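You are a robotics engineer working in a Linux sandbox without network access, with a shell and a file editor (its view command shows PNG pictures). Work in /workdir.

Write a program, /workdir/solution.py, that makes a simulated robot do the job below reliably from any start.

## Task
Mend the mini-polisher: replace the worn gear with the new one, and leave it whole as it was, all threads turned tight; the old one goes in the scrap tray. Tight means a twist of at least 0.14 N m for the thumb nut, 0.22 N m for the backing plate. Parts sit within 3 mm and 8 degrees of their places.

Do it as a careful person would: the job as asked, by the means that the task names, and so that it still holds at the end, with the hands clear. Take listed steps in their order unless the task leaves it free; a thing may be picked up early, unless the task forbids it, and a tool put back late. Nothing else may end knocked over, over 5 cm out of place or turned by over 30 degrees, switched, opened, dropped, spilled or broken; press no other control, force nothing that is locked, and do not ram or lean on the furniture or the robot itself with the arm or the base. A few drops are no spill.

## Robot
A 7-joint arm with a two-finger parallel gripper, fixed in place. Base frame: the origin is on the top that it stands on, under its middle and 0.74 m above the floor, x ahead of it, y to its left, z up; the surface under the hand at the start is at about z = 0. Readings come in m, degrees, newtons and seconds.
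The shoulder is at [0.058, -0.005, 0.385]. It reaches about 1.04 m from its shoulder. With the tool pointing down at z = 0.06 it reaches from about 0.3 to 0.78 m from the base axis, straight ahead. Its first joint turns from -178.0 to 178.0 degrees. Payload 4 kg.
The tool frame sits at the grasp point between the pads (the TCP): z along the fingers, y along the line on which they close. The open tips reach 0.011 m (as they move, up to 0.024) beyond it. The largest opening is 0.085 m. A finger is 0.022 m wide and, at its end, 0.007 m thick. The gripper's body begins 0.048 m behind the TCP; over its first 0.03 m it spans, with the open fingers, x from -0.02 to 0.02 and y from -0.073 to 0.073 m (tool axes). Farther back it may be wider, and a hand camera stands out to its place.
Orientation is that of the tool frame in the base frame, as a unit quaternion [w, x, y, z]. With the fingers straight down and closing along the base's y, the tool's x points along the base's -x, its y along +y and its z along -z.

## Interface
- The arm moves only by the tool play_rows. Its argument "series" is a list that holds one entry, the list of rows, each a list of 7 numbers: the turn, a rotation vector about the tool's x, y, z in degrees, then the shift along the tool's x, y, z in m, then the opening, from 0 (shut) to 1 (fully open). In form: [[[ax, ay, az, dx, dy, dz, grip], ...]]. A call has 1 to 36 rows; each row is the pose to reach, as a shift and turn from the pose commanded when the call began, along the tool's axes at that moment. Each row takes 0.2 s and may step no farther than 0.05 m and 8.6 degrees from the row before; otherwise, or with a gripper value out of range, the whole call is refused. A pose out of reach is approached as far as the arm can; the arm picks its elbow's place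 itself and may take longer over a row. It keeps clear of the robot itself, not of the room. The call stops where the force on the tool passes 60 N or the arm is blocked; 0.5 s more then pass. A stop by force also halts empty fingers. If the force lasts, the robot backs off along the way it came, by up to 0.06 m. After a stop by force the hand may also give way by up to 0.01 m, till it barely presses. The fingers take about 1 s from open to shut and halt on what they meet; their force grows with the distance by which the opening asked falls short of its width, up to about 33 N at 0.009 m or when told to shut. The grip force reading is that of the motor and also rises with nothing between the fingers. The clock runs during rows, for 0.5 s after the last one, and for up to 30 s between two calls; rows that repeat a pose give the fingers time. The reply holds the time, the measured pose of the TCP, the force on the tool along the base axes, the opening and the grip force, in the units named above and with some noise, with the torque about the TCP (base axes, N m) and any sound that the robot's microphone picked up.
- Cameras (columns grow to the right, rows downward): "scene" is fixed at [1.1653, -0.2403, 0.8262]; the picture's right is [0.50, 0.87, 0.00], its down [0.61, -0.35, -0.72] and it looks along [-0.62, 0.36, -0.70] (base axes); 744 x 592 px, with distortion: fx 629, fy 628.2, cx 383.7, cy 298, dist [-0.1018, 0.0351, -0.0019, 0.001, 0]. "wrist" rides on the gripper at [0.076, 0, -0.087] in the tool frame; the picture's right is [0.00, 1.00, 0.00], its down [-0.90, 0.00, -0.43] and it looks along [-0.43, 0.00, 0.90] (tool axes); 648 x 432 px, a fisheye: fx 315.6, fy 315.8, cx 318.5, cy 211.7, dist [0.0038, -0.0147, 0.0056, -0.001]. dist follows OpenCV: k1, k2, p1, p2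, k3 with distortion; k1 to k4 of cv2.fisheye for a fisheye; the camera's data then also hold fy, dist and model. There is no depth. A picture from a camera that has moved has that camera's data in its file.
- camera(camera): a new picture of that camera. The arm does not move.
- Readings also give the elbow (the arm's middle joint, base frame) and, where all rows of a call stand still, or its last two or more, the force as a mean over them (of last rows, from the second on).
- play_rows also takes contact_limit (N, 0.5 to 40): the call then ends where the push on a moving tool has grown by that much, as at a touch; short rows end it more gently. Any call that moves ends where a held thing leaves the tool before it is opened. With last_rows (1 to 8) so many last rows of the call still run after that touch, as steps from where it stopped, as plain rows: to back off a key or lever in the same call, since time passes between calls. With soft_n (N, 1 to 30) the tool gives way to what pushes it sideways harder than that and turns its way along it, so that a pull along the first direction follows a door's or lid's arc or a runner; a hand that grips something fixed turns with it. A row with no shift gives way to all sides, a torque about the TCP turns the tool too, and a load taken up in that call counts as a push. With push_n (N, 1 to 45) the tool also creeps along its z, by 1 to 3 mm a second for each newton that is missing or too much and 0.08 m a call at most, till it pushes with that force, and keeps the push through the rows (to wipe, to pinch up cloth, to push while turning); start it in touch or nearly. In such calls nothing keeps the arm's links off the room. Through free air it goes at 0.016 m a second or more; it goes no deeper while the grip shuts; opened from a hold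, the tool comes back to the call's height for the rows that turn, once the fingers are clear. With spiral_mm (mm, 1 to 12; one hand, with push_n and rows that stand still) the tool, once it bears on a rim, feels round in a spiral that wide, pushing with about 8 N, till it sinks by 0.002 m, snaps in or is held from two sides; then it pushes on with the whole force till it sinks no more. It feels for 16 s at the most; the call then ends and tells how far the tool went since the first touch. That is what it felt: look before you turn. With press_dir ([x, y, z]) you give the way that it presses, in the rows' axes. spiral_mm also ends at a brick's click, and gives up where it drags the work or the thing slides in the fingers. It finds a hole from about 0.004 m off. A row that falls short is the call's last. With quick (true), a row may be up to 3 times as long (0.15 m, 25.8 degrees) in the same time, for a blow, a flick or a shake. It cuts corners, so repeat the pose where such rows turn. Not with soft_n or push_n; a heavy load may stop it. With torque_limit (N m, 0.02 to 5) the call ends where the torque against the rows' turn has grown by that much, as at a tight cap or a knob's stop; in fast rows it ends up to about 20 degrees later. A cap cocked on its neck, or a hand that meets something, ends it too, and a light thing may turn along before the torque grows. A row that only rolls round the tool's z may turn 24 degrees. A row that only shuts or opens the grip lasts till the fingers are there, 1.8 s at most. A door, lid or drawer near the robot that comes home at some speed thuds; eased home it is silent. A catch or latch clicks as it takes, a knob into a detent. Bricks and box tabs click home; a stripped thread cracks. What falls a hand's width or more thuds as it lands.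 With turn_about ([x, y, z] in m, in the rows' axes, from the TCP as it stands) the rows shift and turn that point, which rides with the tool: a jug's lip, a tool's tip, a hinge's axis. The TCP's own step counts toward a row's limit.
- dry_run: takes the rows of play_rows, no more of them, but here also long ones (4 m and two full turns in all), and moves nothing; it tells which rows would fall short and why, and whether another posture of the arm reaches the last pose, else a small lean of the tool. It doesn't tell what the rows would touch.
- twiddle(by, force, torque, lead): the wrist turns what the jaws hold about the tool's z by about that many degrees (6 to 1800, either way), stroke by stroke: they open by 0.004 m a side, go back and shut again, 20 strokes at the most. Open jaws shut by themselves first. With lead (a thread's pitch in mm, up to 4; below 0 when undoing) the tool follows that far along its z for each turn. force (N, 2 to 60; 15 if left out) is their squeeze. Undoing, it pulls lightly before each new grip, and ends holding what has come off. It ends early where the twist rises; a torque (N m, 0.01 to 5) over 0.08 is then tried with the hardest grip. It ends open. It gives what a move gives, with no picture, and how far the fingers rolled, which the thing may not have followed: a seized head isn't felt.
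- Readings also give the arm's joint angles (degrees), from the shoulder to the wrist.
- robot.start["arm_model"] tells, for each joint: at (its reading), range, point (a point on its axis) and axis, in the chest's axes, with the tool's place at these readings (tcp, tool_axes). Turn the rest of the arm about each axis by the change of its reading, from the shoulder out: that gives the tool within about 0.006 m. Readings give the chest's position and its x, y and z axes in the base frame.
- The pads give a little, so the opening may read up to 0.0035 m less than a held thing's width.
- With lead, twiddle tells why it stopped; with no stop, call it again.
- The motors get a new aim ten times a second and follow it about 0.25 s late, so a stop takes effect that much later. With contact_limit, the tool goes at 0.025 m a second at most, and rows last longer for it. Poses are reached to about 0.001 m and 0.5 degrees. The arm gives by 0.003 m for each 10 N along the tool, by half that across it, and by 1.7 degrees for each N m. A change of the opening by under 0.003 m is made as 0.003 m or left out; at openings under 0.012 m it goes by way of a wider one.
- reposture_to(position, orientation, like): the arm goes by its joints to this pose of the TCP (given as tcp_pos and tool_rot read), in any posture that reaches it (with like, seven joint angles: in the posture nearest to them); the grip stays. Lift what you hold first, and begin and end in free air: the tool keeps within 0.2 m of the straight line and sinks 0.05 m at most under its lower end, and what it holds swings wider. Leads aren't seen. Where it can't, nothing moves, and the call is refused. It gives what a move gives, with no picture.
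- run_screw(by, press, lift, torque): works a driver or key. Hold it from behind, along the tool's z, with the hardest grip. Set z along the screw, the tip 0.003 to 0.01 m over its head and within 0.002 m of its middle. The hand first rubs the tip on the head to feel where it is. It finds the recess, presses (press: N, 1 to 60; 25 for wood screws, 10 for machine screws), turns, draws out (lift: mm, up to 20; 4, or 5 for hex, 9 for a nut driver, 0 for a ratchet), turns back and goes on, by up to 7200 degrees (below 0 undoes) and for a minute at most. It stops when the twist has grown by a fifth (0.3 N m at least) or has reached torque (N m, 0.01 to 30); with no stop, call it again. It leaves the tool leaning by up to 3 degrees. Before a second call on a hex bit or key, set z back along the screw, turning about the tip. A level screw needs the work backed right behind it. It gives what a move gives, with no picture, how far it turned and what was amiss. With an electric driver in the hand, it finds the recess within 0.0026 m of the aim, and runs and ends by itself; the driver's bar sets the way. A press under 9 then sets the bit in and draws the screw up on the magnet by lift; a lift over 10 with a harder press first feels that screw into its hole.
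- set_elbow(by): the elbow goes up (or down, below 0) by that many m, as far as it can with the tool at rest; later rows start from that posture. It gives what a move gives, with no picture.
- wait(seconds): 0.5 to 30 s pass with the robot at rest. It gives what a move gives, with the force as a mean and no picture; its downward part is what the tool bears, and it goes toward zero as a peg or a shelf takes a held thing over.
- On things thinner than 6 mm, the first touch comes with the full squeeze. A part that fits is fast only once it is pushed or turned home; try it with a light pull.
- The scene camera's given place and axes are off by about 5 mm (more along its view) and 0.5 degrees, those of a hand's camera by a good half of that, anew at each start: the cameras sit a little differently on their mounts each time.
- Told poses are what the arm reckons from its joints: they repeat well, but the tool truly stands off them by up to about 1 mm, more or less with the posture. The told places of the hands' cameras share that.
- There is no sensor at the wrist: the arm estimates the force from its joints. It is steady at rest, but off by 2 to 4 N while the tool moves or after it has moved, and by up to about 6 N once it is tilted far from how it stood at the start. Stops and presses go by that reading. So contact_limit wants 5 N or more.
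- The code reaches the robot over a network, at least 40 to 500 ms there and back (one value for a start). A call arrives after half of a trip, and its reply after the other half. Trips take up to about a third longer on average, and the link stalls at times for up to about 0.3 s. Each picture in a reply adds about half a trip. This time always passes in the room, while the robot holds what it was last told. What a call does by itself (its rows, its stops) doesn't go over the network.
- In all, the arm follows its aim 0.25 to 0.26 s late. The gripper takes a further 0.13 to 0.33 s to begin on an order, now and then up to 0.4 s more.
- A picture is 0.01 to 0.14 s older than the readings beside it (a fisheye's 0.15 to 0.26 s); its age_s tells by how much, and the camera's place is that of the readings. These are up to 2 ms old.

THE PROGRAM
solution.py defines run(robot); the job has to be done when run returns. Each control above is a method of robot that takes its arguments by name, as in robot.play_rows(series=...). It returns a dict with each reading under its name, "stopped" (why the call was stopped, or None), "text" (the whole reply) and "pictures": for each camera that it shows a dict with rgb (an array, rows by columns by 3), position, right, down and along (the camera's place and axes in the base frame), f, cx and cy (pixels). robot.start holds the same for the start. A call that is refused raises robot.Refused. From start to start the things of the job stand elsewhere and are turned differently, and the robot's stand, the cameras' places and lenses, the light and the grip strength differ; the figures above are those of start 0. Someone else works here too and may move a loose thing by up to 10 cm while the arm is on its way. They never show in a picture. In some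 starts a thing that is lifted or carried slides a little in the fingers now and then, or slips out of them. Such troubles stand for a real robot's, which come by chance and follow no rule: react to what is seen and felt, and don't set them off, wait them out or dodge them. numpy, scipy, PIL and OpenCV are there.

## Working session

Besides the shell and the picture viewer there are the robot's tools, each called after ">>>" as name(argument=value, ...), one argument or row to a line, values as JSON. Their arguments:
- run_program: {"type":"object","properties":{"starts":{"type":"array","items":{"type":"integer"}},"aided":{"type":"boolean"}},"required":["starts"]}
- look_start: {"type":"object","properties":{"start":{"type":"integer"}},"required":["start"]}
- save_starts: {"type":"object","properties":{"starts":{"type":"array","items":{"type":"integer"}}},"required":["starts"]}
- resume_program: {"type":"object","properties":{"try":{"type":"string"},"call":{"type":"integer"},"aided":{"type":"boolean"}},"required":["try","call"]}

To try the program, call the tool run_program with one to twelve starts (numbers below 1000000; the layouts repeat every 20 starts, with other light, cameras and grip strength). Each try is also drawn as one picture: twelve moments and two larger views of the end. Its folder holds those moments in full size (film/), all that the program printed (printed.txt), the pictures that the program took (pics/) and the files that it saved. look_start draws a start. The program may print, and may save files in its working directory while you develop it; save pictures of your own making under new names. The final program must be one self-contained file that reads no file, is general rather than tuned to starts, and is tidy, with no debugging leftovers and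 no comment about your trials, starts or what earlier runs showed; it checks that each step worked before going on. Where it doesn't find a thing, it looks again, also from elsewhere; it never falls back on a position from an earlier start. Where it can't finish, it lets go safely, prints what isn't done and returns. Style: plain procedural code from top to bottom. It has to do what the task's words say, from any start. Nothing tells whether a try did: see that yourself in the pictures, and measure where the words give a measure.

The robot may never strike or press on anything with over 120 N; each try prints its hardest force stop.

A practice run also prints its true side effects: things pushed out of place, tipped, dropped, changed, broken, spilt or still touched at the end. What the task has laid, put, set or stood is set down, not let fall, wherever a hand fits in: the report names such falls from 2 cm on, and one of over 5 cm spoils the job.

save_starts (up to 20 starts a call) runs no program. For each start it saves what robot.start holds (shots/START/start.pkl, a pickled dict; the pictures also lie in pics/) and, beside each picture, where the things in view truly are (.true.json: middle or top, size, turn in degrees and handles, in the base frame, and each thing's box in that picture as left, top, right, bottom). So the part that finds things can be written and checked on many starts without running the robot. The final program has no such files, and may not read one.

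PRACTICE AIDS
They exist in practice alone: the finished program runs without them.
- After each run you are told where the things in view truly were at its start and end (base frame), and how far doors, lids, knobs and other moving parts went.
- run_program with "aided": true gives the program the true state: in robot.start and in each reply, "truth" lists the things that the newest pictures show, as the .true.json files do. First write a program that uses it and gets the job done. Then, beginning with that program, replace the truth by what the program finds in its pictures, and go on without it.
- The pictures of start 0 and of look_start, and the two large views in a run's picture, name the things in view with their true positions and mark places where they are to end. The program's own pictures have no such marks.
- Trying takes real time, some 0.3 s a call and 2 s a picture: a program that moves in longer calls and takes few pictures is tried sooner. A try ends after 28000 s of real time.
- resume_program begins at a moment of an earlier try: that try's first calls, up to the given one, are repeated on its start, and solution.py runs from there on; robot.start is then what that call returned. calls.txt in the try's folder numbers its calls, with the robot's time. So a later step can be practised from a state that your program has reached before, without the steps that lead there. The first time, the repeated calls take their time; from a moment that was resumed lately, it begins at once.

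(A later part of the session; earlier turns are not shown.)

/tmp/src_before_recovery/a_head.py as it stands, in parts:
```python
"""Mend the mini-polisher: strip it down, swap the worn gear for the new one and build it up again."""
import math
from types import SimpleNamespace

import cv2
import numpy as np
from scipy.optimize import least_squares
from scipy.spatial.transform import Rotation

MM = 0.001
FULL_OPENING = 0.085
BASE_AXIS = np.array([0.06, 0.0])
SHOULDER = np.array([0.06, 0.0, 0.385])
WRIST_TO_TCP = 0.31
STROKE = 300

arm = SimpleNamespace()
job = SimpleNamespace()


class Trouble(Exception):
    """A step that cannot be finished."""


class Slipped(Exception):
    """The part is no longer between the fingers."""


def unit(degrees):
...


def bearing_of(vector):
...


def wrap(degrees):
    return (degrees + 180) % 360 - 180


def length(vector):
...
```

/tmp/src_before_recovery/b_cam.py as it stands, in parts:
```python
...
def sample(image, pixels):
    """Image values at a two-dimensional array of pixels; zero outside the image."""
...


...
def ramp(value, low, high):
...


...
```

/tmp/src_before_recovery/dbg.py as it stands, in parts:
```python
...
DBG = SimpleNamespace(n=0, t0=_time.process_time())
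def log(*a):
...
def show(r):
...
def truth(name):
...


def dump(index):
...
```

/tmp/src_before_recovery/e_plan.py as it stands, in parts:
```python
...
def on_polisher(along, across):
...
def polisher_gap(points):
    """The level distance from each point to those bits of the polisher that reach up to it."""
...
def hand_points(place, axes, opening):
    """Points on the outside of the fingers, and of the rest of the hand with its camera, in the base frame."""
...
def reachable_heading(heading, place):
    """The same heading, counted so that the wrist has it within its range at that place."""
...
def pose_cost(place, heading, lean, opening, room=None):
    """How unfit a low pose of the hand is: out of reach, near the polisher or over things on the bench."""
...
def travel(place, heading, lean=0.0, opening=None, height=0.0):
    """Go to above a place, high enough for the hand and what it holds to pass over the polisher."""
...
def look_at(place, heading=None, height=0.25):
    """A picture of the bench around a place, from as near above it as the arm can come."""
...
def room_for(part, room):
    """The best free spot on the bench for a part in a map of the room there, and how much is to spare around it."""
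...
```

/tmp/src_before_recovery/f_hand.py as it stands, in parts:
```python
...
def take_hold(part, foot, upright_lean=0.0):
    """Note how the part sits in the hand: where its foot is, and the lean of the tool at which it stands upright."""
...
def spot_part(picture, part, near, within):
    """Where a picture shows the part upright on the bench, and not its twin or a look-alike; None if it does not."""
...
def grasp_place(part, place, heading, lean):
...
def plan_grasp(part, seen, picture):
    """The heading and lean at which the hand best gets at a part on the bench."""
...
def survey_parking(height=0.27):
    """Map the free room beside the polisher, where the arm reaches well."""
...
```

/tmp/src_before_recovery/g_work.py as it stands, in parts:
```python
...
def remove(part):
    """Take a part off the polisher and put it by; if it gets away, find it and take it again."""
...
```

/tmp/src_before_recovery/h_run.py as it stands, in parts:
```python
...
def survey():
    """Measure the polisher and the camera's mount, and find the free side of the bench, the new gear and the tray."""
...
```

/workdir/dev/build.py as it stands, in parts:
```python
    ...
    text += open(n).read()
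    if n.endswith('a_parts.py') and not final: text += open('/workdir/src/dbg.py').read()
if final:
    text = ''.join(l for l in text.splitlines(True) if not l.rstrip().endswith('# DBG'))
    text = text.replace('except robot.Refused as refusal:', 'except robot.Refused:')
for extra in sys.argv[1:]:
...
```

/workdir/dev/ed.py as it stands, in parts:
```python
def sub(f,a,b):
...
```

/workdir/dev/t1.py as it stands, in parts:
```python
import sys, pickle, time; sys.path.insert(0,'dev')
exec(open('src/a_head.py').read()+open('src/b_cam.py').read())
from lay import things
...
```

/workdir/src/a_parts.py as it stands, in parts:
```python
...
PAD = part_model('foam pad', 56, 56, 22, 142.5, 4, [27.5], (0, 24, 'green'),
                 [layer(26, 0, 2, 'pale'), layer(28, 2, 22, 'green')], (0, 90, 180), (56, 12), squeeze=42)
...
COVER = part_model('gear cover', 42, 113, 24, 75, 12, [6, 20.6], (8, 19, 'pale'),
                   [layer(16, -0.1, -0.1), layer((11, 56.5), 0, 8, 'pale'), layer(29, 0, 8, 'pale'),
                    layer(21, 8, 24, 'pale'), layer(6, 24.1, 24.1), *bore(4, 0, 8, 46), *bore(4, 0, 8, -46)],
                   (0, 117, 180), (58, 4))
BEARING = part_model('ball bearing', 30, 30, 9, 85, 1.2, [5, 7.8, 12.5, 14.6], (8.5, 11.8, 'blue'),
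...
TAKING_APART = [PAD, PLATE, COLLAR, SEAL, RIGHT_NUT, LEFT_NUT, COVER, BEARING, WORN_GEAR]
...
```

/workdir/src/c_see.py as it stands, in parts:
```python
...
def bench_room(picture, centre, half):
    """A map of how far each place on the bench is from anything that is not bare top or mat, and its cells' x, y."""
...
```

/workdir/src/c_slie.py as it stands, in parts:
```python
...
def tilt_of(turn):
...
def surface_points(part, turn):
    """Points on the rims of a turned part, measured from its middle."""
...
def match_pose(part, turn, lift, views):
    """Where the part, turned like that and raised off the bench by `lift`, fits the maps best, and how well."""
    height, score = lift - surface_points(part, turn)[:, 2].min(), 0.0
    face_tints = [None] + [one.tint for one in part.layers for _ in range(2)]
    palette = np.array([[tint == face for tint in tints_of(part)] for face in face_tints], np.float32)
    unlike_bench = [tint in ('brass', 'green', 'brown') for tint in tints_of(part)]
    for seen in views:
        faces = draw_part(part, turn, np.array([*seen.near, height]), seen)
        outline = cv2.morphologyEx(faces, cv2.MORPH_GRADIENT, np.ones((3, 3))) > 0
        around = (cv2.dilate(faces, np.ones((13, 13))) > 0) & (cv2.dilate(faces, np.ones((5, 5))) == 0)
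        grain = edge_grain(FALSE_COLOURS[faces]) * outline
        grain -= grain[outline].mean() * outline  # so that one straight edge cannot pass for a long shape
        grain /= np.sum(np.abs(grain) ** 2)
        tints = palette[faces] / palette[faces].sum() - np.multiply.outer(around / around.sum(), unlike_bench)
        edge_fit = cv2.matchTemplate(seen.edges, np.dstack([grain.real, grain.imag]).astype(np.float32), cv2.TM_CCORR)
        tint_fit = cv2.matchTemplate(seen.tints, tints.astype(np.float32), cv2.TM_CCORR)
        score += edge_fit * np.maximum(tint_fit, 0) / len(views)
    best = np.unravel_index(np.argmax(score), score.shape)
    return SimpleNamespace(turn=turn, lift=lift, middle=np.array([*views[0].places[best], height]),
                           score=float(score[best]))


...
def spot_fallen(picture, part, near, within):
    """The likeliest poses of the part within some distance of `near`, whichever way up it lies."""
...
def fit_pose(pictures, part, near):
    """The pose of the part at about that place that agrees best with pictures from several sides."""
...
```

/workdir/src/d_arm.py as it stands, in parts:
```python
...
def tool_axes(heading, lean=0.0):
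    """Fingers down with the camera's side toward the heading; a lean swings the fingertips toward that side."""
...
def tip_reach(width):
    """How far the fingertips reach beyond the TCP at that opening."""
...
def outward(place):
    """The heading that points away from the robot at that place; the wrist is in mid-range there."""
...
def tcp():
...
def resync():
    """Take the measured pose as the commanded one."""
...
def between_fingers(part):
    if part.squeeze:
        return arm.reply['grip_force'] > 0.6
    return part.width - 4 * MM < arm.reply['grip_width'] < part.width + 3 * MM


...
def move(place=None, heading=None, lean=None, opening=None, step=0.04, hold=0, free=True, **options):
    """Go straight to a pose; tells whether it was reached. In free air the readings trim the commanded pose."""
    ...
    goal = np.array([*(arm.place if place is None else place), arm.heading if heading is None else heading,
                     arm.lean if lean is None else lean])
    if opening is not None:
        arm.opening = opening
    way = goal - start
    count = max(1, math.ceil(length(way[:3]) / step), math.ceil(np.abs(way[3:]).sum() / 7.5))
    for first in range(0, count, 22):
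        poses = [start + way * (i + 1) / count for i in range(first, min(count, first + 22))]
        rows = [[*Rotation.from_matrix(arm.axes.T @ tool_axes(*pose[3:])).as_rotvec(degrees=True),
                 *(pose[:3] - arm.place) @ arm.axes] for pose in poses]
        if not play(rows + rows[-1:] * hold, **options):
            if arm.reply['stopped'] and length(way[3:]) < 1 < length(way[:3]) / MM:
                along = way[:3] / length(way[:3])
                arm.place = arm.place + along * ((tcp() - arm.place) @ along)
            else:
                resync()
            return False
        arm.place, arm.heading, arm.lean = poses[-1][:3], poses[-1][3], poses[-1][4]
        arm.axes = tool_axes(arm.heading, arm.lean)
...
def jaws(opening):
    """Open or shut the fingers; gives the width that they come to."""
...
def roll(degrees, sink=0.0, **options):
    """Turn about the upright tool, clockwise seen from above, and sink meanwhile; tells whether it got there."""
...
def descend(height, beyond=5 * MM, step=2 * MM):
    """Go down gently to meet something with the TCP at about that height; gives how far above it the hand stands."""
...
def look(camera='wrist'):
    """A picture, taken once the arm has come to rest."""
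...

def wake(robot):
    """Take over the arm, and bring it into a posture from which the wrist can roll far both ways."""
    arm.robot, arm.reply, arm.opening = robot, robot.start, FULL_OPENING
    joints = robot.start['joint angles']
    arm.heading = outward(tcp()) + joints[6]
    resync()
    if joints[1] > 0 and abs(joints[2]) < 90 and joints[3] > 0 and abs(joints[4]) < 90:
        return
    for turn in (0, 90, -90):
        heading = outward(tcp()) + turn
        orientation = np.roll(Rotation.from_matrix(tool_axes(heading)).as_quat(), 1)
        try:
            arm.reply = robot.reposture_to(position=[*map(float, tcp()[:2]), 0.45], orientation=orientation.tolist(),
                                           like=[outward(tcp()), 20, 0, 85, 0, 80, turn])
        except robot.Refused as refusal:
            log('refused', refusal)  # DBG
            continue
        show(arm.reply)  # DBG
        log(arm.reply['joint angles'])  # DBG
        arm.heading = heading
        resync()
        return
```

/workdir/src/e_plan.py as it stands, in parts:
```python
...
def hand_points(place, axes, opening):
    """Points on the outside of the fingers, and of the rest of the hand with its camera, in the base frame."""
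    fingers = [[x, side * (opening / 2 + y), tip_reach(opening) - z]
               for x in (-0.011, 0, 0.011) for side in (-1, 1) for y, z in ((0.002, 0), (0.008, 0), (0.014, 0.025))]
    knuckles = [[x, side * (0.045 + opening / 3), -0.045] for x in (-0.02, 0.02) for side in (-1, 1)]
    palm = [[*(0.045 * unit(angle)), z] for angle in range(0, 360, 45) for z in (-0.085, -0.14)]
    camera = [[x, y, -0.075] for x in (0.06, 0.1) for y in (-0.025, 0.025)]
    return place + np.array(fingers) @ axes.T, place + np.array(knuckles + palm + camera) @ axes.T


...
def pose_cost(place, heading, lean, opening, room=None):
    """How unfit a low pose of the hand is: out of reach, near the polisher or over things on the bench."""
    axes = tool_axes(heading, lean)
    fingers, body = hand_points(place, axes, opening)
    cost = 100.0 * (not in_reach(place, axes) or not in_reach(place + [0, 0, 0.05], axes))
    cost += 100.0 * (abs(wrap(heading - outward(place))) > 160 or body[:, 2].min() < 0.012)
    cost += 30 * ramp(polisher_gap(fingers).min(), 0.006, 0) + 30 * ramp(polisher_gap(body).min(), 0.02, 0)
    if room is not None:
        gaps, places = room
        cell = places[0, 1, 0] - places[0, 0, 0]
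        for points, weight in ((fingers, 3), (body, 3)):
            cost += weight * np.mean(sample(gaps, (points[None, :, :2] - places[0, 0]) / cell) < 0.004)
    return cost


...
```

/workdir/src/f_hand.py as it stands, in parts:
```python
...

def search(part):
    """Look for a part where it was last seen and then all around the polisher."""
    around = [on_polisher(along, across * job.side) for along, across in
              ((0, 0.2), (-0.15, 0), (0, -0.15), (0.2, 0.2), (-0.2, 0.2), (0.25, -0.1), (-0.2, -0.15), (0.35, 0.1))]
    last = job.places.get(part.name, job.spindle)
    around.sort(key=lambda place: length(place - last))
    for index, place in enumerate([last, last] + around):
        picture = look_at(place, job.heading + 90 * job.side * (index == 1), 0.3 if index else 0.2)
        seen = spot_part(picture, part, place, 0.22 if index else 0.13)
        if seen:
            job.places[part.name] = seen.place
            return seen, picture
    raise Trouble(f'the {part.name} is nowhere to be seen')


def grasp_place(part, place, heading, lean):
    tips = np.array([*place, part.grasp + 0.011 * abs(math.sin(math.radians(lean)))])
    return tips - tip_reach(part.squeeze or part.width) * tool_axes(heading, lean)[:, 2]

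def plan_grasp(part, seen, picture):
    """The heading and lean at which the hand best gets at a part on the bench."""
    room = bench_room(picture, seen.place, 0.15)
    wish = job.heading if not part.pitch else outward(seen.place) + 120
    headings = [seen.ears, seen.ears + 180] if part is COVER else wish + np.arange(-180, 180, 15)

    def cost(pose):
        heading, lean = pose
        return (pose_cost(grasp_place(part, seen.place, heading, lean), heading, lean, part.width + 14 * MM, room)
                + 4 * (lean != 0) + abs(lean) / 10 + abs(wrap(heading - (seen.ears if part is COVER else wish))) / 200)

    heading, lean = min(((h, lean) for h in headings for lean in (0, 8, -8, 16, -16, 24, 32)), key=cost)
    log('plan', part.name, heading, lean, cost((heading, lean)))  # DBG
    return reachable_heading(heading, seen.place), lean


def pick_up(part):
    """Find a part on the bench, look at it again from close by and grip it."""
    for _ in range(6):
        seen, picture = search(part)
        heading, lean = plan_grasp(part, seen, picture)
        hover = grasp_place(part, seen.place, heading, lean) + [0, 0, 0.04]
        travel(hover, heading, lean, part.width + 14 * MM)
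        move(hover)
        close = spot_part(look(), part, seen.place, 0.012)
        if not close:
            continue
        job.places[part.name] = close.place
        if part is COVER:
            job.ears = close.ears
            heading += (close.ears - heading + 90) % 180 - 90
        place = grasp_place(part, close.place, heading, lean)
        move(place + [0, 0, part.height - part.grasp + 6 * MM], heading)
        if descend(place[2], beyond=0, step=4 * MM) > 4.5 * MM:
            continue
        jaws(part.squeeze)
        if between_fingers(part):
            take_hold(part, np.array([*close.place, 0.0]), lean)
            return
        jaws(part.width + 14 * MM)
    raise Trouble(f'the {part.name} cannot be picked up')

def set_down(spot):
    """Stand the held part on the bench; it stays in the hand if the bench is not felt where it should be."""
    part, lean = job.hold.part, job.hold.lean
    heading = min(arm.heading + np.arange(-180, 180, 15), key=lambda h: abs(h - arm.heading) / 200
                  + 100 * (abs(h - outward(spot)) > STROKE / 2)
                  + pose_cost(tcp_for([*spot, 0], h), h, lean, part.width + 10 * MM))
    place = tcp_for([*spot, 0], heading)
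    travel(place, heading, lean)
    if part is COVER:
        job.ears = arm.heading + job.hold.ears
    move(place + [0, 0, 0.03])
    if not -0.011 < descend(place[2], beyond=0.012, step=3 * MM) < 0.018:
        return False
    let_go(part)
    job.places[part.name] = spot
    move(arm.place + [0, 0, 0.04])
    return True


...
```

>>> run_program(
  starts=[9],
  aided=true,
)

```text
start 9: the program ran to its end; ended at 140 s after 67 calls; force stops 0; side effects: none; picture: runs/032_start9/film.png
truly, at the start (base frame, m): new gear middle [0.176, 0.254, 0.011], turned 81.0 degrees; gear cover middle [0.39, 0.19, 0.087], turned 0.0 degrees; grease seal middle [0.39, 0.19, 0.103], turned 0.0 degrees; dust collar middle [0.39, 0.19, 0.113], turned 0.0 degrees; foam pad middle [0.39, 0.19, 0.154], turned 0.0 degrees; thumb nut middle [0.39, 0.144, 0.096], turned 0.0 degrees; thumb nut middle [0.39, 0.236, 0.096], turned 0.0 degrees; backing plate middle [0.39, 0.19, 0.13], turned 0.0 degrees; scrap tray top [0.755, 0.26, 0.004], turned 0.0 degrees; leaflet middle [0.496, 0.522, 0.133], turned -7.0 degrees
truly, at the end (base frame, m): new gear middle [0.176, 0.254, 0.011], turned 81.0 degrees; gear cover middle [0.39, 0.19, 0.087], turned 0.0 degrees; grease seal middle [0.39, 0.19, 0.103], turned 0.0 degrees; dust collar middle [0.39, 0.19, 0.113], turned 0.0 degrees; foam pad middle [0.39, 0.19, 0.154], turned 0.0 degrees; thumb nut middle [0.39, 0.144, 0.096], turned 0.0 degrees; thumb nut middle [0.39, 0.236, 0.096], turned 0.0 degrees; backing plate middle [0.39, 0.19, 0.13], turned 0.0 degrees; scrap tray top [0.755, 0.26, 0.004], turned 0.0 degrees
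```

```bash
cd /workdir; grep -E "LEAN|BACK|reach" runs/032_start9/log.txt | cut -c1-170
```

```text
LEAN -90 -54 -54.0 [ 0.5509 -0.081   0.0231] fingers 0.0002 body -0.0134 [-18.7, 80.5, 32.6, 76.3, -76.5, 90.7, -16.0]
LEAN -90 -60 -60.0 [ 0.5501 -0.0805  0.0328] fingers 0.0113 body -0.0155 [-23.3, 81.6, 27.4, 73.1, -73.8, 92.9, -17.1]
LEAN -90 -68 -68.0 [ 0.5507 -0.0804  0.0488] fingers 0.0296 body -0.0148 [-30.3, 83.3, 17.7, 68.1, -68.0, 94.6, -19.9]
LEAN -90 -80 -80.0 [ 0.5504 -0.0803  0.0769] fingers 0.0618 body -0.0081 [-39.5, 87.7, 3.1, 61.3, -60.1, 98.1, -25.2]
BACK [10.2, 36.1, 31.8, 90.9, -21.4, 58.8, -71.7]
LEAN 60 64 64.0 [ 0.5505 -0.0805  0.021 ] fingers 0.0007 body 0.0179 [-85.9, 115.1, -74.4, 96.6, 57.2, 35.2, 71.2]
BACK [-43.6, 51.1, -64.9, 88.5, 48.2, 71.5, 21.6]
LEAN 40 64 64.0 [ 0.5499 -0.0811  0.0207] fingers 0.0005 body 0.0174 [-69.4, 89.1, -33.2, 113.9, 68.9, -32.7, 33.8]
BACK [-42.1, 48.5, -60.3, 88.6, 44.2, 69.0, 4.3]
LEAN -125 -50 -50.0 [ 0.5506 -0.0805  0.0239] fingers 0.0003 body -0.0045 [-13.0, 75.2, 34.7, 108.9, -106.5, 82.1, -10.6]
BACK [27.7, 49.1, 68.6, 91.2, -47.3, 73.1, -85.9]
LEAN -145 -50 -50.0 [ 0.551  -0.0807  0.0238] fingers 0.0002 body -0.0046 [-6.6, 76.7, 34.3, 122.6, -128.9, 85.1, -12.1]
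BACK [27.7, 48.7, 67.9, 91.5, -47.0, 72.2, -106.1]
```

```bash
cd /workdir; python3 - <<'E'
exec(open('/workdir/dev/ed.py').read())
sub('a_parts.py',"(0, 117, 180), (58, 4))","(0, 180), (58, 4))")
sub('c_slie.py','''    """Where the part, turned like that and raised off the bench by `lift`, fits the maps best, and how well."""
    height, score = lift - surface_points(part, turn)[:, 2].min(), 0.0
''','''    """Where the part, turned like that and raised off the bench by `lift`, fits the maps best, and how well.
    It may be hidden in one map out of four."""
    height, scores = lift - surface_points(part, turn)[:, 2].min(), []
''')
sub('c_slie.py','''        score += edge_fit * np.maximum(tint_fit, 0) / len(views)
''','''        scores.append(edge_fit * np.maximum(tint_fit, 0))
    score = np.sort(scores, 0)[len(views) // 4:].mean(0)
''')
sub('d_arm.py','''    return part.width - 4 * MM < arm.reply['grip_width'] < part.width + 3 * MM
''','''    return any(width - 4 * MM < arm.reply['grip_width'] < width + 3 * MM for width in (part.width, part.waist[0]))


def row_to(pose):
    """The turn and shift that lead from the commanded pose to another: x, y, z, heading and lean."""
    return [*Rotation.from_matrix(arm.axes.T @ tool_axes(*pose[3:])).as_rotvec(degrees=True),
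            *(pose[:3] - arm.place) @ arm.axes]


def can_follow(route):
    """Tells whether the arm could go through these poses from where it is."""
    route = np.vstack([[*arm.place, arm.heading, arm.lean], route])
    poses = [start + (end - start) * share for start, end in zip(route, route[1:]) for share in (0.25, 0.5, 0.75, 1)]
    rows = [[*map(float, row_to(pose)), min(1.0, arm.opening / FULL_OPENING)] for pose in poses]
    DBG.n += 1  # DBG
    text = arm.robot.dry_run(series=[rows])['text']
    log('dry', route[-1], text[:130])  # DBG
    return 'every row is in reach' in text
''')
sub('d_arm.py','''        rows = [[*Rotation.from_matrix(arm.axes.T @ tool_axes(*pose[3:])).as_rotvec(degrees=True),
                 *(pose[:3] - arm.place) @ arm.axes] for pose in poses]
''','''        rows = [row_to(pose) for pose in poses]
''')
s=open('/workdir/src/d_arm.py').read(); i=s.index('def wake(robot)')
open('/workdir/src/d_arm.py','w').write(s[:i]+'''def unwind():
    """Raise the hand and bring the arm into the posture from which the wrist can roll far both ways."""
    direction = outward(arm.place)
    place = [*map(float, BASE_AXIS + 0.42 * unit(direction)), 0.45]
    move([*arm.place[:2], max(arm.place[2], SWING_HEIGHT)])
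    move(place, lean=0)
    for turn in (0, 90, -90):
        orientation = np.roll(Rotation.from_matrix(tool_axes(direction + turn)).as_quat(), 1)
        try:
            arm.reply = arm.robot.reposture_to(position=place, orientation=orientation.tolist(),
                                               like=[direction, 20, 0, 85, 0, 80, turn])
        except arm.robot.Refused as refusal:
            log('refused', refusal)  # DBG
            continue
        show(arm.reply)  # DBG
        log(arm.reply['joint angles'])  # DBG
        arm.heading = direction + turn
        resync()
        return


def wake(robot):
    """Take over the arm as it stands."""
    arm.robot, arm.reply, arm.opening = robot, robot.start, FULL_OPENING
    joints = robot.start['joint angles']
    arm.heading = outward(tcp()) + joints[6]
    resync()
    if min(joints[1], joints[3], joints[5]) < 0 or max(abs(joints[2]), abs(joints[4])) > 90:
        unwind()


''')
sub('a_head.py','STROKE = 300\n','STROKE = 300\nSWING_HEIGHT = 0.24\n')
sub('e_plan.py','''    palm = [[*(0.045 * unit(angle)), z] for angle in range(0, 360, 45) for z in (-0.085, -0.14)]
    camera = [[x, y, -0.075] for x in (0.06, 0.1) for y in (-0.025, 0.025)]
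''','''    palm = [[*(0.053 * unit(angle)), z] for angle in range(0, 360, 45) for z in (-0.082, -0.14)]
    camera = [[x, y, z] for x, z in ((0.06, -0.07), (0.087, -0.085), (0.1, -0.125)) for y in (-0.025, 0.025)]
''')
sub('e_plan.py','body[:, 2].min() < 0.012)','body[:, 2].min() < 0.007)')
sub('e_plan.py','''        for points, weight in ((fingers, 3), (body, 3)):
            cost += weight * np.mean(sample(gaps, (points[None, :, :2] - places[0, 0]) / cell) < 0.004)
    return cost
''','''        under_fingers, under_body = (sample(gaps, (points[None, :, :2] - places[0, 0]) / cell)[0]
                                     for points in (fingers, body))
        cost += 3 * np.mean(under_fingers < 0.004) + 3 * np.mean(under_body < 0.004)
        cost += 15 * np.any((under_body < 0.015) & (body[:, 2] < 0.035))
    return cost


def lean_cost(place, heading, lean):
    """How unfit a leaning pose is for the wrist: near the polisher, on the cluttered side or in line with the arm."""
    fingerward = tool_axes(heading, lean)[:, 2]
    wrist = place - np.outer([0.18, 0.25, WRIST_TO_TCP], fingerward) - [0, 0, 0.06]
    cluttered = ramp(-job.side * (wrist[-1, :2] - job.spindle) @ unit(job.heading + 90), -0.05, 0.1)
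    in_line = ramp(abs(wrap(bearing_of(fingerward) - outward(place))), 60, 35)
    return (30 * ramp(polisher_gap(wrist).min(), 0.08, 0.055) + abs(lean) / 30
            + ramp(abs(lean), 15, 45) * (15 * cluttered + 8 * in_line))
''')
sub('f_hand.py','''def search(part):
    """Look for a part where it was last seen and then all around the polisher."""
''','''def fallen_places(picture, part, near, tried):
    """Places in a picture where the part may be lying, other than those already tried or taken by other parts."""
    taken = tried + [place for name, place in job.places.items() if name != part.name]
    places = []
    for pose in spot_fallen(picture, part, near, 0.2):
        place = pose.middle[:2]
        log('fallen?', part.name, pose.middle, round(tilt_of(pose.turn)), pose.score) if pose.score > 0.25 else 0  # DBG
        if (pose.score > 0.28 and polisher_gap([*place, 0.03]) > 0
                and all(length(place - other) > 0.018 for other in taken + places)):
            places.append(place)
    return places[:2]


def search(part):
    """Look for a part where it was last seen and then all around the polisher. Gives the sighting and its picture,
    or nothing if the part had fallen over and has been turned, so that it must be looked for anew."""
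''')
sub('f_hand.py','''    around.sort(key=lambda place: length(place - last))
''','''    around.sort(key=lambda place: length(place - last))
    tried = []
''')
sub('f_hand.py','''            return seen, picture
    raise''','''            return seen, picture
        for lying in fallen_places(picture, part, place, tried) if index else []:
            if stand_up(part, lying):
                return None
            tried.append(lying)
    raise''')
s=open('/workdir/src/f_hand.py').read(); i=s.index('def plan_grasp'); j=s.index('def set_down')
open('/workdir/src/f_hand.py','w').write(s[:i]+'''def plan_grasp(part, seen, picture):
    """The heading and lean at which the hand best gets at a part on the bench, or None if it cannot."""
    room = bench_room(picture, seen.place, 0.15)
    wish = seen.ears if part is COVER else outward(seen.place) + 120 if part.pitch else job.heading
    headings = [reachable_heading(wish + turn, seen.place) for turn in range(0, 360, 180 if part is COVER else 15)]

    def cost(pose):
        heading, lean = pose
        return (pose_cost(grasp_place(part, seen.place, heading, lean), heading, lean, part.width + 14 * MM, room)
                + 4 * (lean != 0) + abs(lean) / 10 + abs(wrap(heading - wish)) / 200)

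    for heading, lean in sorted(((h, lean) for h in headings for lean in (0, 8, -8, 16, -16, 24, 32)), key=cost)[:30]:
        place = grasp_place(part, seen.place, heading, lean)
        if cost((heading, lean)) < 40 and can_follow([[*place[:2], 0.18, heading, lean], [*place, heading, lean]]):
            log('plan', part.name, heading, lean, cost((heading, lean)))  # DBG
            return heading, lean
    return None


def grip_upright(part, seen, picture):
    """Look again from close by at a part that stands on the bench, and grip it; tells whether it is in the hand."""
    plan = plan_grasp(part, seen, picture)
    if not plan:
        return False
    heading, lean = plan
    hover = grasp_place(part, seen.place, heading, lean) + [0, 0, 0.04]
    travel(hover, heading, lean, part.width + 14 * MM)
    move(hover)
    close = spot_part(look(), part, seen.place, 0.012)
    if not close:
        return False
    job.places[part.name] = close.place
    if part is COVER:
        job.ears = close.ears
        heading += (close.ears - heading + 90) % 180 - 90
    place = grasp_place(part, close.place, heading, lean)
    move(place + [0, 0, part.height - part.grasp + 6 * MM], heading)
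    if descend(place[2], beyond=0, step=4 * MM) > 4.5 * MM:
        return False
    jaws(part.squeeze)
    if not between_fingers(part):
        jaws(part.width + 14 * MM)
        return False
    take_hold(part, np.array([*close.place, 0.0]), lean)
    return True


def pick_up(part):
    """Find a part on the bench and grip it upright; where that fails, stand it on a free spot first."""
    for attempt in range(8):
        found = search(part)
        if found and grip_upright(part, *found):
            return
        if found and attempt:
            stand_up(part, job.places[part.name])
    raise Trouble(f'the {part.name} cannot be picked up')


'''+s[j:])
E
cat > src/f_right.py <<'E'
# ---------------------------------------------------------------- standing up a part that has fallen over

def inspect(part, near):
    """The pose of the part at about that place, from pictures from four sides, and a map of the room around it."""
    along, across = ((near - job.spindle) @ unit(job.heading + turn) for turn in (0, 90 * job.side))
    stands = [on_polisher(along + ahead, job.side * max(across + aside, min(across, -0.06)))
              for ahead, aside in ((0.03, 0.11), (0.08, 0), (0.03, -0.11), (-0.04, 0))]
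    pictures = [look_at(stand, height=0.19) for stand in stands]
    pose = fit_pose(pictures, part, near)
    truth(part.name[-6:])  # DBG
    log('POSE', part.name, pose.middle, 'tilt', round(tilt_of(pose.turn)), 'dir', round(bearing_of(pose.turn[:, 2])), 'lift', pose.lift, 'score', pose.score)  # DBG
    return pose, bench_room(look_at(pose.middle[:2] - 0.03 * unit(job.heading), height=0.3), pose.middle[:2], 0.2)


def tilt_left(part, axis, lean):
    """How far off upright the part is with the hand at that lean, given its axis in the tool's frame."""
    upward = (tool_axes(0, lean) @ axis)[2]
    return math.degrees(math.acos(np.clip(upward if 180 in part.rests else abs(upward), -1, 1)))


def waist_grasps(part, pose, room):
    """Poses of the hand that grip a lying part so that leaning the hand turns it upright, each with its cost."""
    waist = pose.middle + pose.turn[:, 2] * (part.waist[1] - part.height / 2)
    flat = part is not COVER and not 20 < tilt_of(pose.turn) < 160
    lengthwise = bearing_of(pose.turn[:, 1 if part is COVER else 2])
    grasps = []
    for turn in range(0, 360, 15 if flat else 180):
        for lean in (-50, -42, -30, -15, 0, 15, 30, 45, 55, 62):
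            heading = reachable_heading(lengthwise + turn, waist)
            axes = tool_axes(heading, lean)
            clear = pose.lift + 2 * MM - 0.008 * axes[2, 2] + 0.011 * abs(axes[2, 0])
            place = [*waist[:2], max(waist[2], clear)] - (tip_reach(part.squeeze or part.waist[0]) - 0.008) * axes[:, 2]
            tilt = min(tilt_left(part, pose.turn[:, 2] @ axes, later) for later in range(-48, 63, 5))
            grasps.append((tilt / 4 + pose_cost(place, heading, lean, part.waist[0] + 14 * MM, room)
                           + lean_cost(place, heading, lean), np.array([*place, heading, lean])))
    return grasps


def righting_poses(part, turn, spot):
    """Poses of the hand that rest the held part on that spot, with their costs; `turn` is its turn in the hand."""
    width = part.squeeze or part.waist[0]
    points = job.hold.foot + surface_points(part, turn)
    poses = []
    for heading in outward(spot) + np.arange(-150, 151, 15):
        for lean in range(-63, 64, 3):
            axes = tool_axes(heading, lean)
            lowest = min((points @ axes[2]).min(), hand_points(0, axes, width)[0][:, 2].min() - 1 * MM)
            place = np.array([*(spot - (axes @ job.hold.foot)[:2]), -lowest])
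            poses.append((tilt_left(part, turn[:, 2], lean) / 4 + pose_cost(place, heading, lean, width, job.room)
                          + lean_cost(place, heading, lean), np.array([*place, heading, lean])))
    return poses


def swing_down(choices):
    """Bring the hand down to the cheapest pose that it can reach, leaning it fully only above that place.
    Tells whether it got there."""
    for cost, pose in sorted(choices, key=lambda choice: choice[0])[:30]:
        here, there = [*arm.place[:2], SWING_HEIGHT, arm.heading], [*pose[:2], SWING_HEIGHT, pose[3]]
        route = [[*here, arm.lean], [*here, np.clip(arm.lean, -25, 25)], [*there, np.clip(pose[4], -25, 25)],
                 [*there, pose[4]], pose + [0, 0, 0.04, 0, 0]]
        if cost < 90 and can_follow(route + [pose]):
            log('RIGHT pose', pose, 'cost', cost)  # DBG
            arrived = all(move(stop[:3], *stop[3:]) for stop in route)
            return arrived and descend(pose[2], beyond=0, step=3 * MM) < 5 * MM
    return False


def stand_up(part, near):
    """If the part lies at that place, carry it to a free spot and set it down there as upright as the wrist allows.
    Tells whether it was there; one that lay upside down needs this twice."""
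    pose, room = inspect(part, near)
    if pose.score < 0.32:
        return False
    job.places[part.name] = pose.middle[:2]
    survey_parking()
    jaws(part.waist[0] + 14 * MM)
    try:
        if swing_down(waist_grasps(part, pose, room)):
            jaws(part.squeeze)
            if between_fingers(part):
                take_hold(part, pose.middle, arm.lean)
                turn, spot = arm.axes.T @ pose.turn, room_for(part, job.room)[0]
                if not any(swing_down(righting_poses(part, turn, spot)) for _ in range(3)):
                    raise Trouble(f'the {part.name} cannot be stood up')
                log('RIGHT released at tilt', tilt_left(part, turn[:, 2], arm.lean), spot)  # DBG
                job.hold, job.places[part.name] = None, spot
    except Slipped:
        log('SLIPPED while righting', part.name)  # DBG
        job.places[part.name] = tcp()[:2]
    jaws(part.waist[0] + 14 * MM)
    move(arm.place - 0.05 * arm.axes[:, 2])
    unwind()
    return True


E
sed -i "s/except robot.Refused as refusal:', 'except robot.Refused:'/Refused as refusal:', 'Refused:'/" dev/build.py; grep -n Refused dev/build.py
cat > /tmp/drop.py <<'E'
import random
real_park=park
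def fling():
    part=job.hold.part
    if flung.get(part.name,0)>=FL.get(part.name,2):
        return real_park()
    flung[part.name]=flung.get(part.name,0)+1
    for _ in range(100):
        p=on_polisher(random.uniform(-0.1,0.25), job.side*random.uniform(0.08,0.22))
        if 0.42<length(p-BASE_AXIS)<0.6: break
    H=outward(p)+random.uniform(60,100)*(-job.side)
    travel(p,H,0,height=0.22)
    move(lean=random.choice([70,90,100,110,115]))
    move([*p,0.17])
    job.hold=None; jaws(0.085)
    move([*p,0.24]); move(lean=0)
    log('FLUNG',part.name)
    raise Slipped
flung={}; FL={'dust collar':0,'grease seal':1,'ball bearing':1}
park=fling; real_scrap=scrap; scrap=fling
def run(robot):
    random.seed(int(robot.start['tcp_pos'][0]*1e4))
    job.mount, job.hold, job.places, job.stack_top = np.zeros(6), None, {}, PAD.seat + PAD.height
    wake(robot); survey()
    for k,part in enumerate(TAKING_APART):
        log('=====',part.name); DBG.part=part.name; dump(k)
        try: remove(part)
        except (Trouble,Slipped) as e:
            log('TROUBLE',e)
            if job.hold: job.hold=None; jaws(0.085)
            unwind()
    look('scene'); truth('')
E
python3 dev/build.py /tmp/drop.py
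```

```text
10:    text = text.replace('Refused as refusal:', 'Refused:')
1500 lines
```

>>> run_program(
  starts=[9,6,14],
  aided=true,
)

```text
start 9: the program ran to its end; ended at 2146 s after 1470 calls; force stops 0; side effects: none; picture: runs/033_start9/film.png
truly, at the start (base frame, m): new gear middle [0.176, 0.254, 0.011], turned 81.0 degrees; gear cover middle [0.39, 0.19, 0.087], turned 0.0 degrees; grease seal middle [0.39, 0.19, 0.103], turned 0.0 degrees; dust collar middle [0.39, 0.19, 0.113], turned 0.0 degrees; foam pad middle [0.39, 0.19, 0.154], turned 0.0 degrees; thumb nut middle [0.39, 0.144, 0.096], turned 0.0 degrees; thumb nut middle [0.39, 0.236, 0.096], turned 0.0 degrees; backing plate middle [0.39, 0.19, 0.13], turned 0.0 degrees; scrap tray top [0.755, 0.26, 0.004], turned 0.0 degrees; leaflet middle [0.496, 0.522, 0.133], turned -7.0 degrees
truly, at the end (base frame, m):

start 6: the program ran to its end; ended at 2339 s after 1486 calls; force stops 2, the hardest at 60 N; side effects: none; picture: runs/033_start6/film.png
truly, at the start (base frame, m): new gear middle [0.138, -0.244, 0.011], turned -85.0 degrees; gear cover middle [0.14, -0.44, 0.087], turned -90.0 degrees; grease seal middle [0.14, -0.44, 0.103], turned -90.0 degrees; dust collar middle [0.14, -0.44, 0.113], turned -90.0 degrees; foam pad middle [0.14, -0.44, 0.154], turned -90.0 degrees; thumb nut middle [0.094, -0.44, 0.096], turned -90.0 degrees; thumb nut middle [0.186, -0.44, 0.096], turned -90.0 degrees; backing plate middle [0.14, -0.44, 0.13], turned -90.0 degrees; scrap tray top [0.21, -0.805, 0.004], turned -90.0 degrees; leaflet middle [0.387, -0.469, 0.133], turned -93.0 degrees
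truly, at the end (base frame, m): new gear middle [0.133, -0.243, 0.011], turned -84.0 degrees; ball bearing middle [-0.136, -0.554, 0.005], turned -38.0 degrees; gear cover middle [-0.17, -0.457, 0.012], turned 71.0 degrees; grease seal middle [-0.037, -0.582, 0.004], turned 34.0 degrees; dust collar middle [-0.064, -0.564, 0.006], turned -67.0 degrees; foam pad middle [-0.075, -0.391, 0.011], turned -107.0 degrees; thumb nut middle [0.104, -0.264, 0.01], turned -143.0 degrees; thumb nut middle [-0.083, -0.497, 0.01], turned 63.0 degrees; backing plate middle [0.182, -0.358, 0.015], turned 46.0 degrees; worn gear middle [-0.192, -0.603, 0.011], turned -110.0 degrees; scrap tray top [0.21, -0.805, 0.004], turned -90.0 degrees

start 14: the program ran to its end; ended at 2699 s after 1548 calls; force stops 0; side effects: none; picture: runs/033_start14/film.png
truly, at the start (base frame, m): new gear middle [0.309, 0.096, 0.011], turned -69.0 degrees; gear cover middle [0.445, -0.035, 0.087], turned -45.0 degrees; grease seal middle [0.445, -0.035, 0.103], turned -45.0 degrees; dust collar middle [0.445, -0.035, 0.113], turned -45.0 degrees; foam pad middle [0.445, -0.035, 0.154], turned -45.0 degrees; thumb nut middle [0.413, -0.068, 0.096], turned -45.0 degrees; thumb nut middle [0.478, -0.003, 0.096], turned -45.0 degrees; backing plate middle [0.445, -0.035, 0.13], turned -45.0 degrees; scrap tray top [0.753, -0.244, 0.004], turned -45.0 degrees; leaflet middle [0.581, 0.15, 0.133], turned -29.0 degrees
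truly, at the end (base frame, m): new gear middle [0.309, 0.096, 0.011], turned -69.0 degrees; ball bearing middle [0.314, -0.266, 0.005], turned 32.0 degrees; gear cover middle [0.455, -0.155, 0.012], turned 57.0 degrees; grease seal middle [0.451, -0.282, 0.004], turned 82.0 degrees; dust collar middle [0.393, -0.228, 0.006], turned -49.0 degrees; foam pad middle [0.363, -0.34, 0.011], turned 139.0 degrees; thumb nut middle [0.463, -0.379, 0.01], turned 135.0 degrees; thumb nut middle [0.435, -0.357, 0.013], turned -45.0 degrees; backing plate middle [0.344, -0.189, 0.012], turned -174.0 degrees; worn gear middle [0.532, -0.378, 0.011], turned 48.0 degrees; scrap tray top [0.753, -0.244, 0.004], turned -45.0 degrees; scrap tray middle [0.753, -0.244, 0.015], turned -45.0 degrees
```

```bash
cd /workdir; cat > dev/r.sh <<'E'
#!/bin/bash
grep -E "^(=====|FLUNG|SLIP|POSE|RIGHT|TROUBLE|plan|refused)|force passed|out of reach" $1/log.txt | cut -c1-${2:-130} | uniq
E
chmod +x dev/r.sh; dev/r.sh runs/033_start6
```

```text
===== foam pad
FLUNG foam pad
SLIPPED foam pad
plan foam pad -179.9188 0 1.5141
    | out of reach, approached as far as the arm can: row 1 (row 1: joint 6 at its end (1 is at the shoulder); short by 0.025 m an
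FLUNG foam pad
SLIPPED foam pad
POSE foam pad [-0.0476 -0.59    0.011 ] tilt 180 dir 0 lift 0.0 score 0.8172
RIGHT pose [-5.710e-02 -5.845e-01  2.480e-02 -2.100e+02 -5.000e+01] cost 19.2821
RIGHT pose [-5.50000e-02 -4.28000e-01  3.59000e-02 -4.30179e+01  5.70000e+01] cost 20.9577
RIGHT released at tilt 73.0 [-0.0418 -0.4403]
plan foam pad -74.9188 0 0.575
===== backing plate
FLUNG backing plate
SLIPPED backing plate
POSE backing plate [ 0.1812 -0.3584  0.0189] tilt 53 dir -25 lift 0.0 score 0.8406
RIGHT pose [  0.18    -0.3578   0.0341 -24.9585  30.    ] cost 72.0253
POSE backing plate [ 0.182  -0.3584  0.0187] tilt 52 dir -25 lift 0.0 score 0.8443
RIGHT pose [  0.1807  -0.3578   0.034  -25.0465  30.    ] cost 71.705
POSE backing plate [ 0.1812 -0.3584  0.019 ] tilt 53 dir -25 lift 0.0 score 0.8512
RIGHT pose [  0.18    -0.3578   0.0342 -24.9585  30.    ] cost 72.0253
POSE backing plate [ 0.182  -0.3584  0.0184] tilt 51 dir -25 lift 0.0 score 0.8481
RIGHT pose [  0.1807  -0.3578   0.0338 -24.5111  30.    ] cost 71.7082
POSE backing plate [ 0.1812 -0.3584  0.019 ] tilt 53 dir -25 lift 0.0 score 0.8371
RIGHT pose [ 1.918000e-01 -3.633000e-01  3.420000e-02 -2.049585e+02  3.000000e+01] cost 72.1158
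POSE backing plate [ 0.182  -0.3584  0.019 ] tilt 53 dir -26 lift 0.0 score 0.8568
RIGHT pose [  0.1925  -0.3635   0.0342 -25.9517 -30.    ] cost 72.0017
POSE backing plate [ 0.182  -0.3584  0.0186] tilt 52 dir -23 lift 0.0 score 0.8491
RIGHT pose [  0.1807  -0.3578   0.0339 -23.232   30.    ] cost 71.5492
POSE backing plate [ 0.1812 -0.3584  0.0189] tilt 53 dir -25 lift 0.0 score 0.8473
RIGHT pose [  0.18    -0.3578   0.0341 -24.9585  30.    ] cost 72.0253
TROUBLE the backing plate cannot be picked up
===== dust collar
===== grease seal
FLUNG grease seal
SLIPPED grease seal
POSE grease seal [-0.1425 -0.4858  0.0045] tilt 2 dir 176 lift 0.0 score 0.9112
RIGHT pose [-1.425e-01 -4.858e-01  2.580e-02 -2.140e+02  0.000e+00] cost 0.4254
RIGHT pose [-2.75000e-02 -5.82400e-01  2.61000e-02 -2.03574e+02  0.00000e+00] cost 1.0769
SLIPPED while righting grease seal
plan grease seal -134.9188 0 0.7891
===== right thumb nut
FLUNG right thumb nut
SLIPPED right thumb nut
POSE right thumb nut [-0.129  -0.2939  0.0106] tilt 79 dir 32 lift 0.0 score 0.584
RIGHT pose [-1.19600e-01 -2.88100e-01  2.82000e-02  3.18712e+01 -1.50000e+01] cost 2.4147
RIGHT pose [-1.03600e-01 -4.83700e-01  2.75000e-02 -4.72832e+01  6.30000e+01] cost 2.4826
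RIGHT released at tilt 1.069 [-0.0938 -0.4943]
plan right thumb nut -2.0755 0 1.3827
FLUNG right thumb nut
SLIPPED right thumb nut
POSE right thumb nut [ 0.1126 -0.2746  0.0121] tilt 75 dir 100 lift 0.0015 score 0.4399
RIGHT pose [ 1.114e-01 -2.680e-01  3.010e-02 -8.000e+01  0.000e+00] cost 9.2756
RIGHT pose [-9.920000e-02 -4.883000e-01  3.340000e-02 -2.267318e+02 -5.400000e+01] cost 7.1654
TROUBLE the right thumb nut cannot be stood up
===== left thumb nut
FLUNG left thumb nut
SLIPPED left thumb nut
POSE left thumb nut [-0.0872 -0.5139  0.0108] tilt 83 dir -26 lift 0.0 score 0.5631
RIGHT pose [-7.37000e-02 -5.20500e-01  2.84000e-02 -2.60416e+01 -3.00000e+01] cost 3.4299
RIGHT pose [-1.58800e-01 -4.06700e-01  3.08000e-02 -5.65273e+01  5.40000e+01] cost 2.9983
RIGHT released at tilt 1.101 [-0.1498 -0.4203]
plan left thumb nut -41.227 0 1.4173
FLUNG left thumb nut
SLIPPED left thumb nut
POSE left thumb nut [-0.1463 -0.4826  0.0107] tilt 82 dir -16 lift 0.0 score 0.5574
RIGHT pose [-1.31900e-01 -4.86800e-01  2.84000e-02 -1.60545e+01 -3.00000e+01] cost 2.4687
RIGHT pose [-1.0000e-01 -4.9410e-01  3.1100e-02 -1.6309e+01  5.1000e+01] cost 2.1751
RIGHT released at tilt 1.439 [-0.0858 -0.4983]
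plan left thumb nut -16.0334 0 1.1115
SLIPPED left thumb nut
plan left thumb nut -1.2897 0 1.0365
===== gear cover
FLUNG gear cover
SLIPPED gear cover
plan gear cover -111.4231 0 34.1795
FLUNG gear cover
SLIPPED gear cover
POSE gear cover [ 0.0017 -0.5958  0.0121] tilt 180 dir 8 lift 0.0 score 0.684
RIGHT pose [ 1.200e-03 -5.987e-01  3.110e-02 -1.000e+02 -1.500e+01] cost 29.0705
RIGHT pose [-1.77200e-01 -5.60000e-01  6.12000e-02 -5.14635e+01  6.30000e+01] cost 28.5231
RIGHT released at tilt 102.0 [-0.1658 -0.5743]
POSE gear cover [-0.1346 -0.6055  0.0121] tilt 180 dir 40 lift 0.0 score 0.7425
RIGHT pose [-1.413e-01 -5.980e-01  2.550e-02 -4.800e+01  6.200e+01] cost 20.5923
RIGHT pose [ -0.1549  -0.4638   0.059  -26.7309 -54.    ] cost 18.6077
RIGHT released at tilt 64.0 [-0.1698 -0.4563]
plan gear cover -24.6135 0 2.0769
===== ball bearing
FLUNG ball bearing
SLIPPED ball bearing
POSE ball bearing [ 0.0165 -0.5837  0.0149] tilt 90 dir 0 lift 0.0 score 0.5176
RIGHT pose [ 6.000e-03 -5.837e-01  2.690e-02 -1.800e+02 -4.200e+01] cost 2.7782
RIGHT pose [-1.251000e-01 -5.581000e-01  2.500000e-02 -1.994551e+02  4.800000e+01] cost 2.2397
RIGHT released at tilt 0.0 [-0.1358 -0.5543]
plan ball bearing -89.9188 0 0.6795
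===== worn gear
FLUNG worn gear
SLIPPED worn gear
plan worn gear -74.9188 0 4.2288
POSE worn gear [-0.0922 -0.4508  0.0117] tilt 176 dir 80 lift 0.0 score 0.4024
RIGHT pose [-9.81e-02 -4.43e-01  2.67e-02 -2.35e+02 -5.00e+01] cost 23.2188
RIGHT pose [-1.711000e-01 -6.051000e-01  3.080000e-02 -1.876882e+02  5.700000e+01] cost 21.064
RIGHT released at tilt 70.1944 [-0.1918 -0.6023]
plan worn gear -119.9188 0 3.3808
FLUNG worn gear
SLIPPED worn gear
plan worn gear -164.9188 0 4.016
```

```bash
cd /workdir; ls; wc -l src/*; cat dev/r.sh; cat dev/g.sh; cat /tmp/drop.py
```

```text
dev
pics
runs
shots
solution.py
src
start0
truth_list.txt
   45 src/a_head.py
   60 src/a_parts.py
  111 src/b_cam.py
  151 src/c_see.py
  108 src/c_slie.py
  186 src/d_arm.py
   32 src/dbg.py
  107 src/e_plan.py
  229 src/f_hand.py
   95 src/f_right.py
  256 src/g_work.py
   86 src/h_run.py
 1466 total
#!/bin/bash
grep -E "^(=====|FLUNG|SLIP|POSE|RIGHT|TROUBLE|plan|refused)|force passed|out of reach" $1/log.txt | cut -c1-${2:-130} | uniq
#!/bin/bash
grep -E "^(in hand|lowered|NOT|plan|=====|SLIP|park|in tray|feel|foot|centred|ears|turned)|thud|crack|left the tool" $1/log.txt | cut -c1-${2:-150}
import random
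real_park=park
def fling():
    part=job.hold.part
    if flung.get(part.name,0)>=FL.get(part.name,2):
        return real_park()
    flung[part.name]=flung.get(part.name,0)+1
    for _ in range(100):
        p=on_polisher(random.uniform(-0.1,0.25), job.side*random.uniform(0.08,0.22))
        if 0.42<length(p-BASE_AXIS)<0.6: break
    H=outward(p)+random.uniform(60,100)*(-job.side)
    travel(p,H,0,height=0.22)
    move(lean=random.choice([70,90,100,110,115]))
    move([*p,0.17])
    job.hold=None; jaws(0.085)
    move([*p,0.24]); move(lean=0)
    log('FLUNG',part.name)
    raise Slipped
flung={}; FL={'dust collar':0,'grease seal':1,'ball bearing':1}
park=fling; real_scrap=scrap; scrap=fling
def run(robot):
    random.seed(int(robot.start['tcp_pos'][0]*1e4))
    job.mount, job.hold, job.places, job.stack_top = np.zeros(6), None, {}, PAD.seat + PAD.height
    wake(robot); survey()
    for k,part in enumerate(TAKING_APART):
        log('=====',part.name); DBG.part=part.name; dump(k)
        try: remove(part)
        except (Trouble,Slipped) as e:
            log('TROUBLE',e)
            if job.hold: job.hold=None; jaws(0.085)
            unwind()
    look('scene'); truth('')
```

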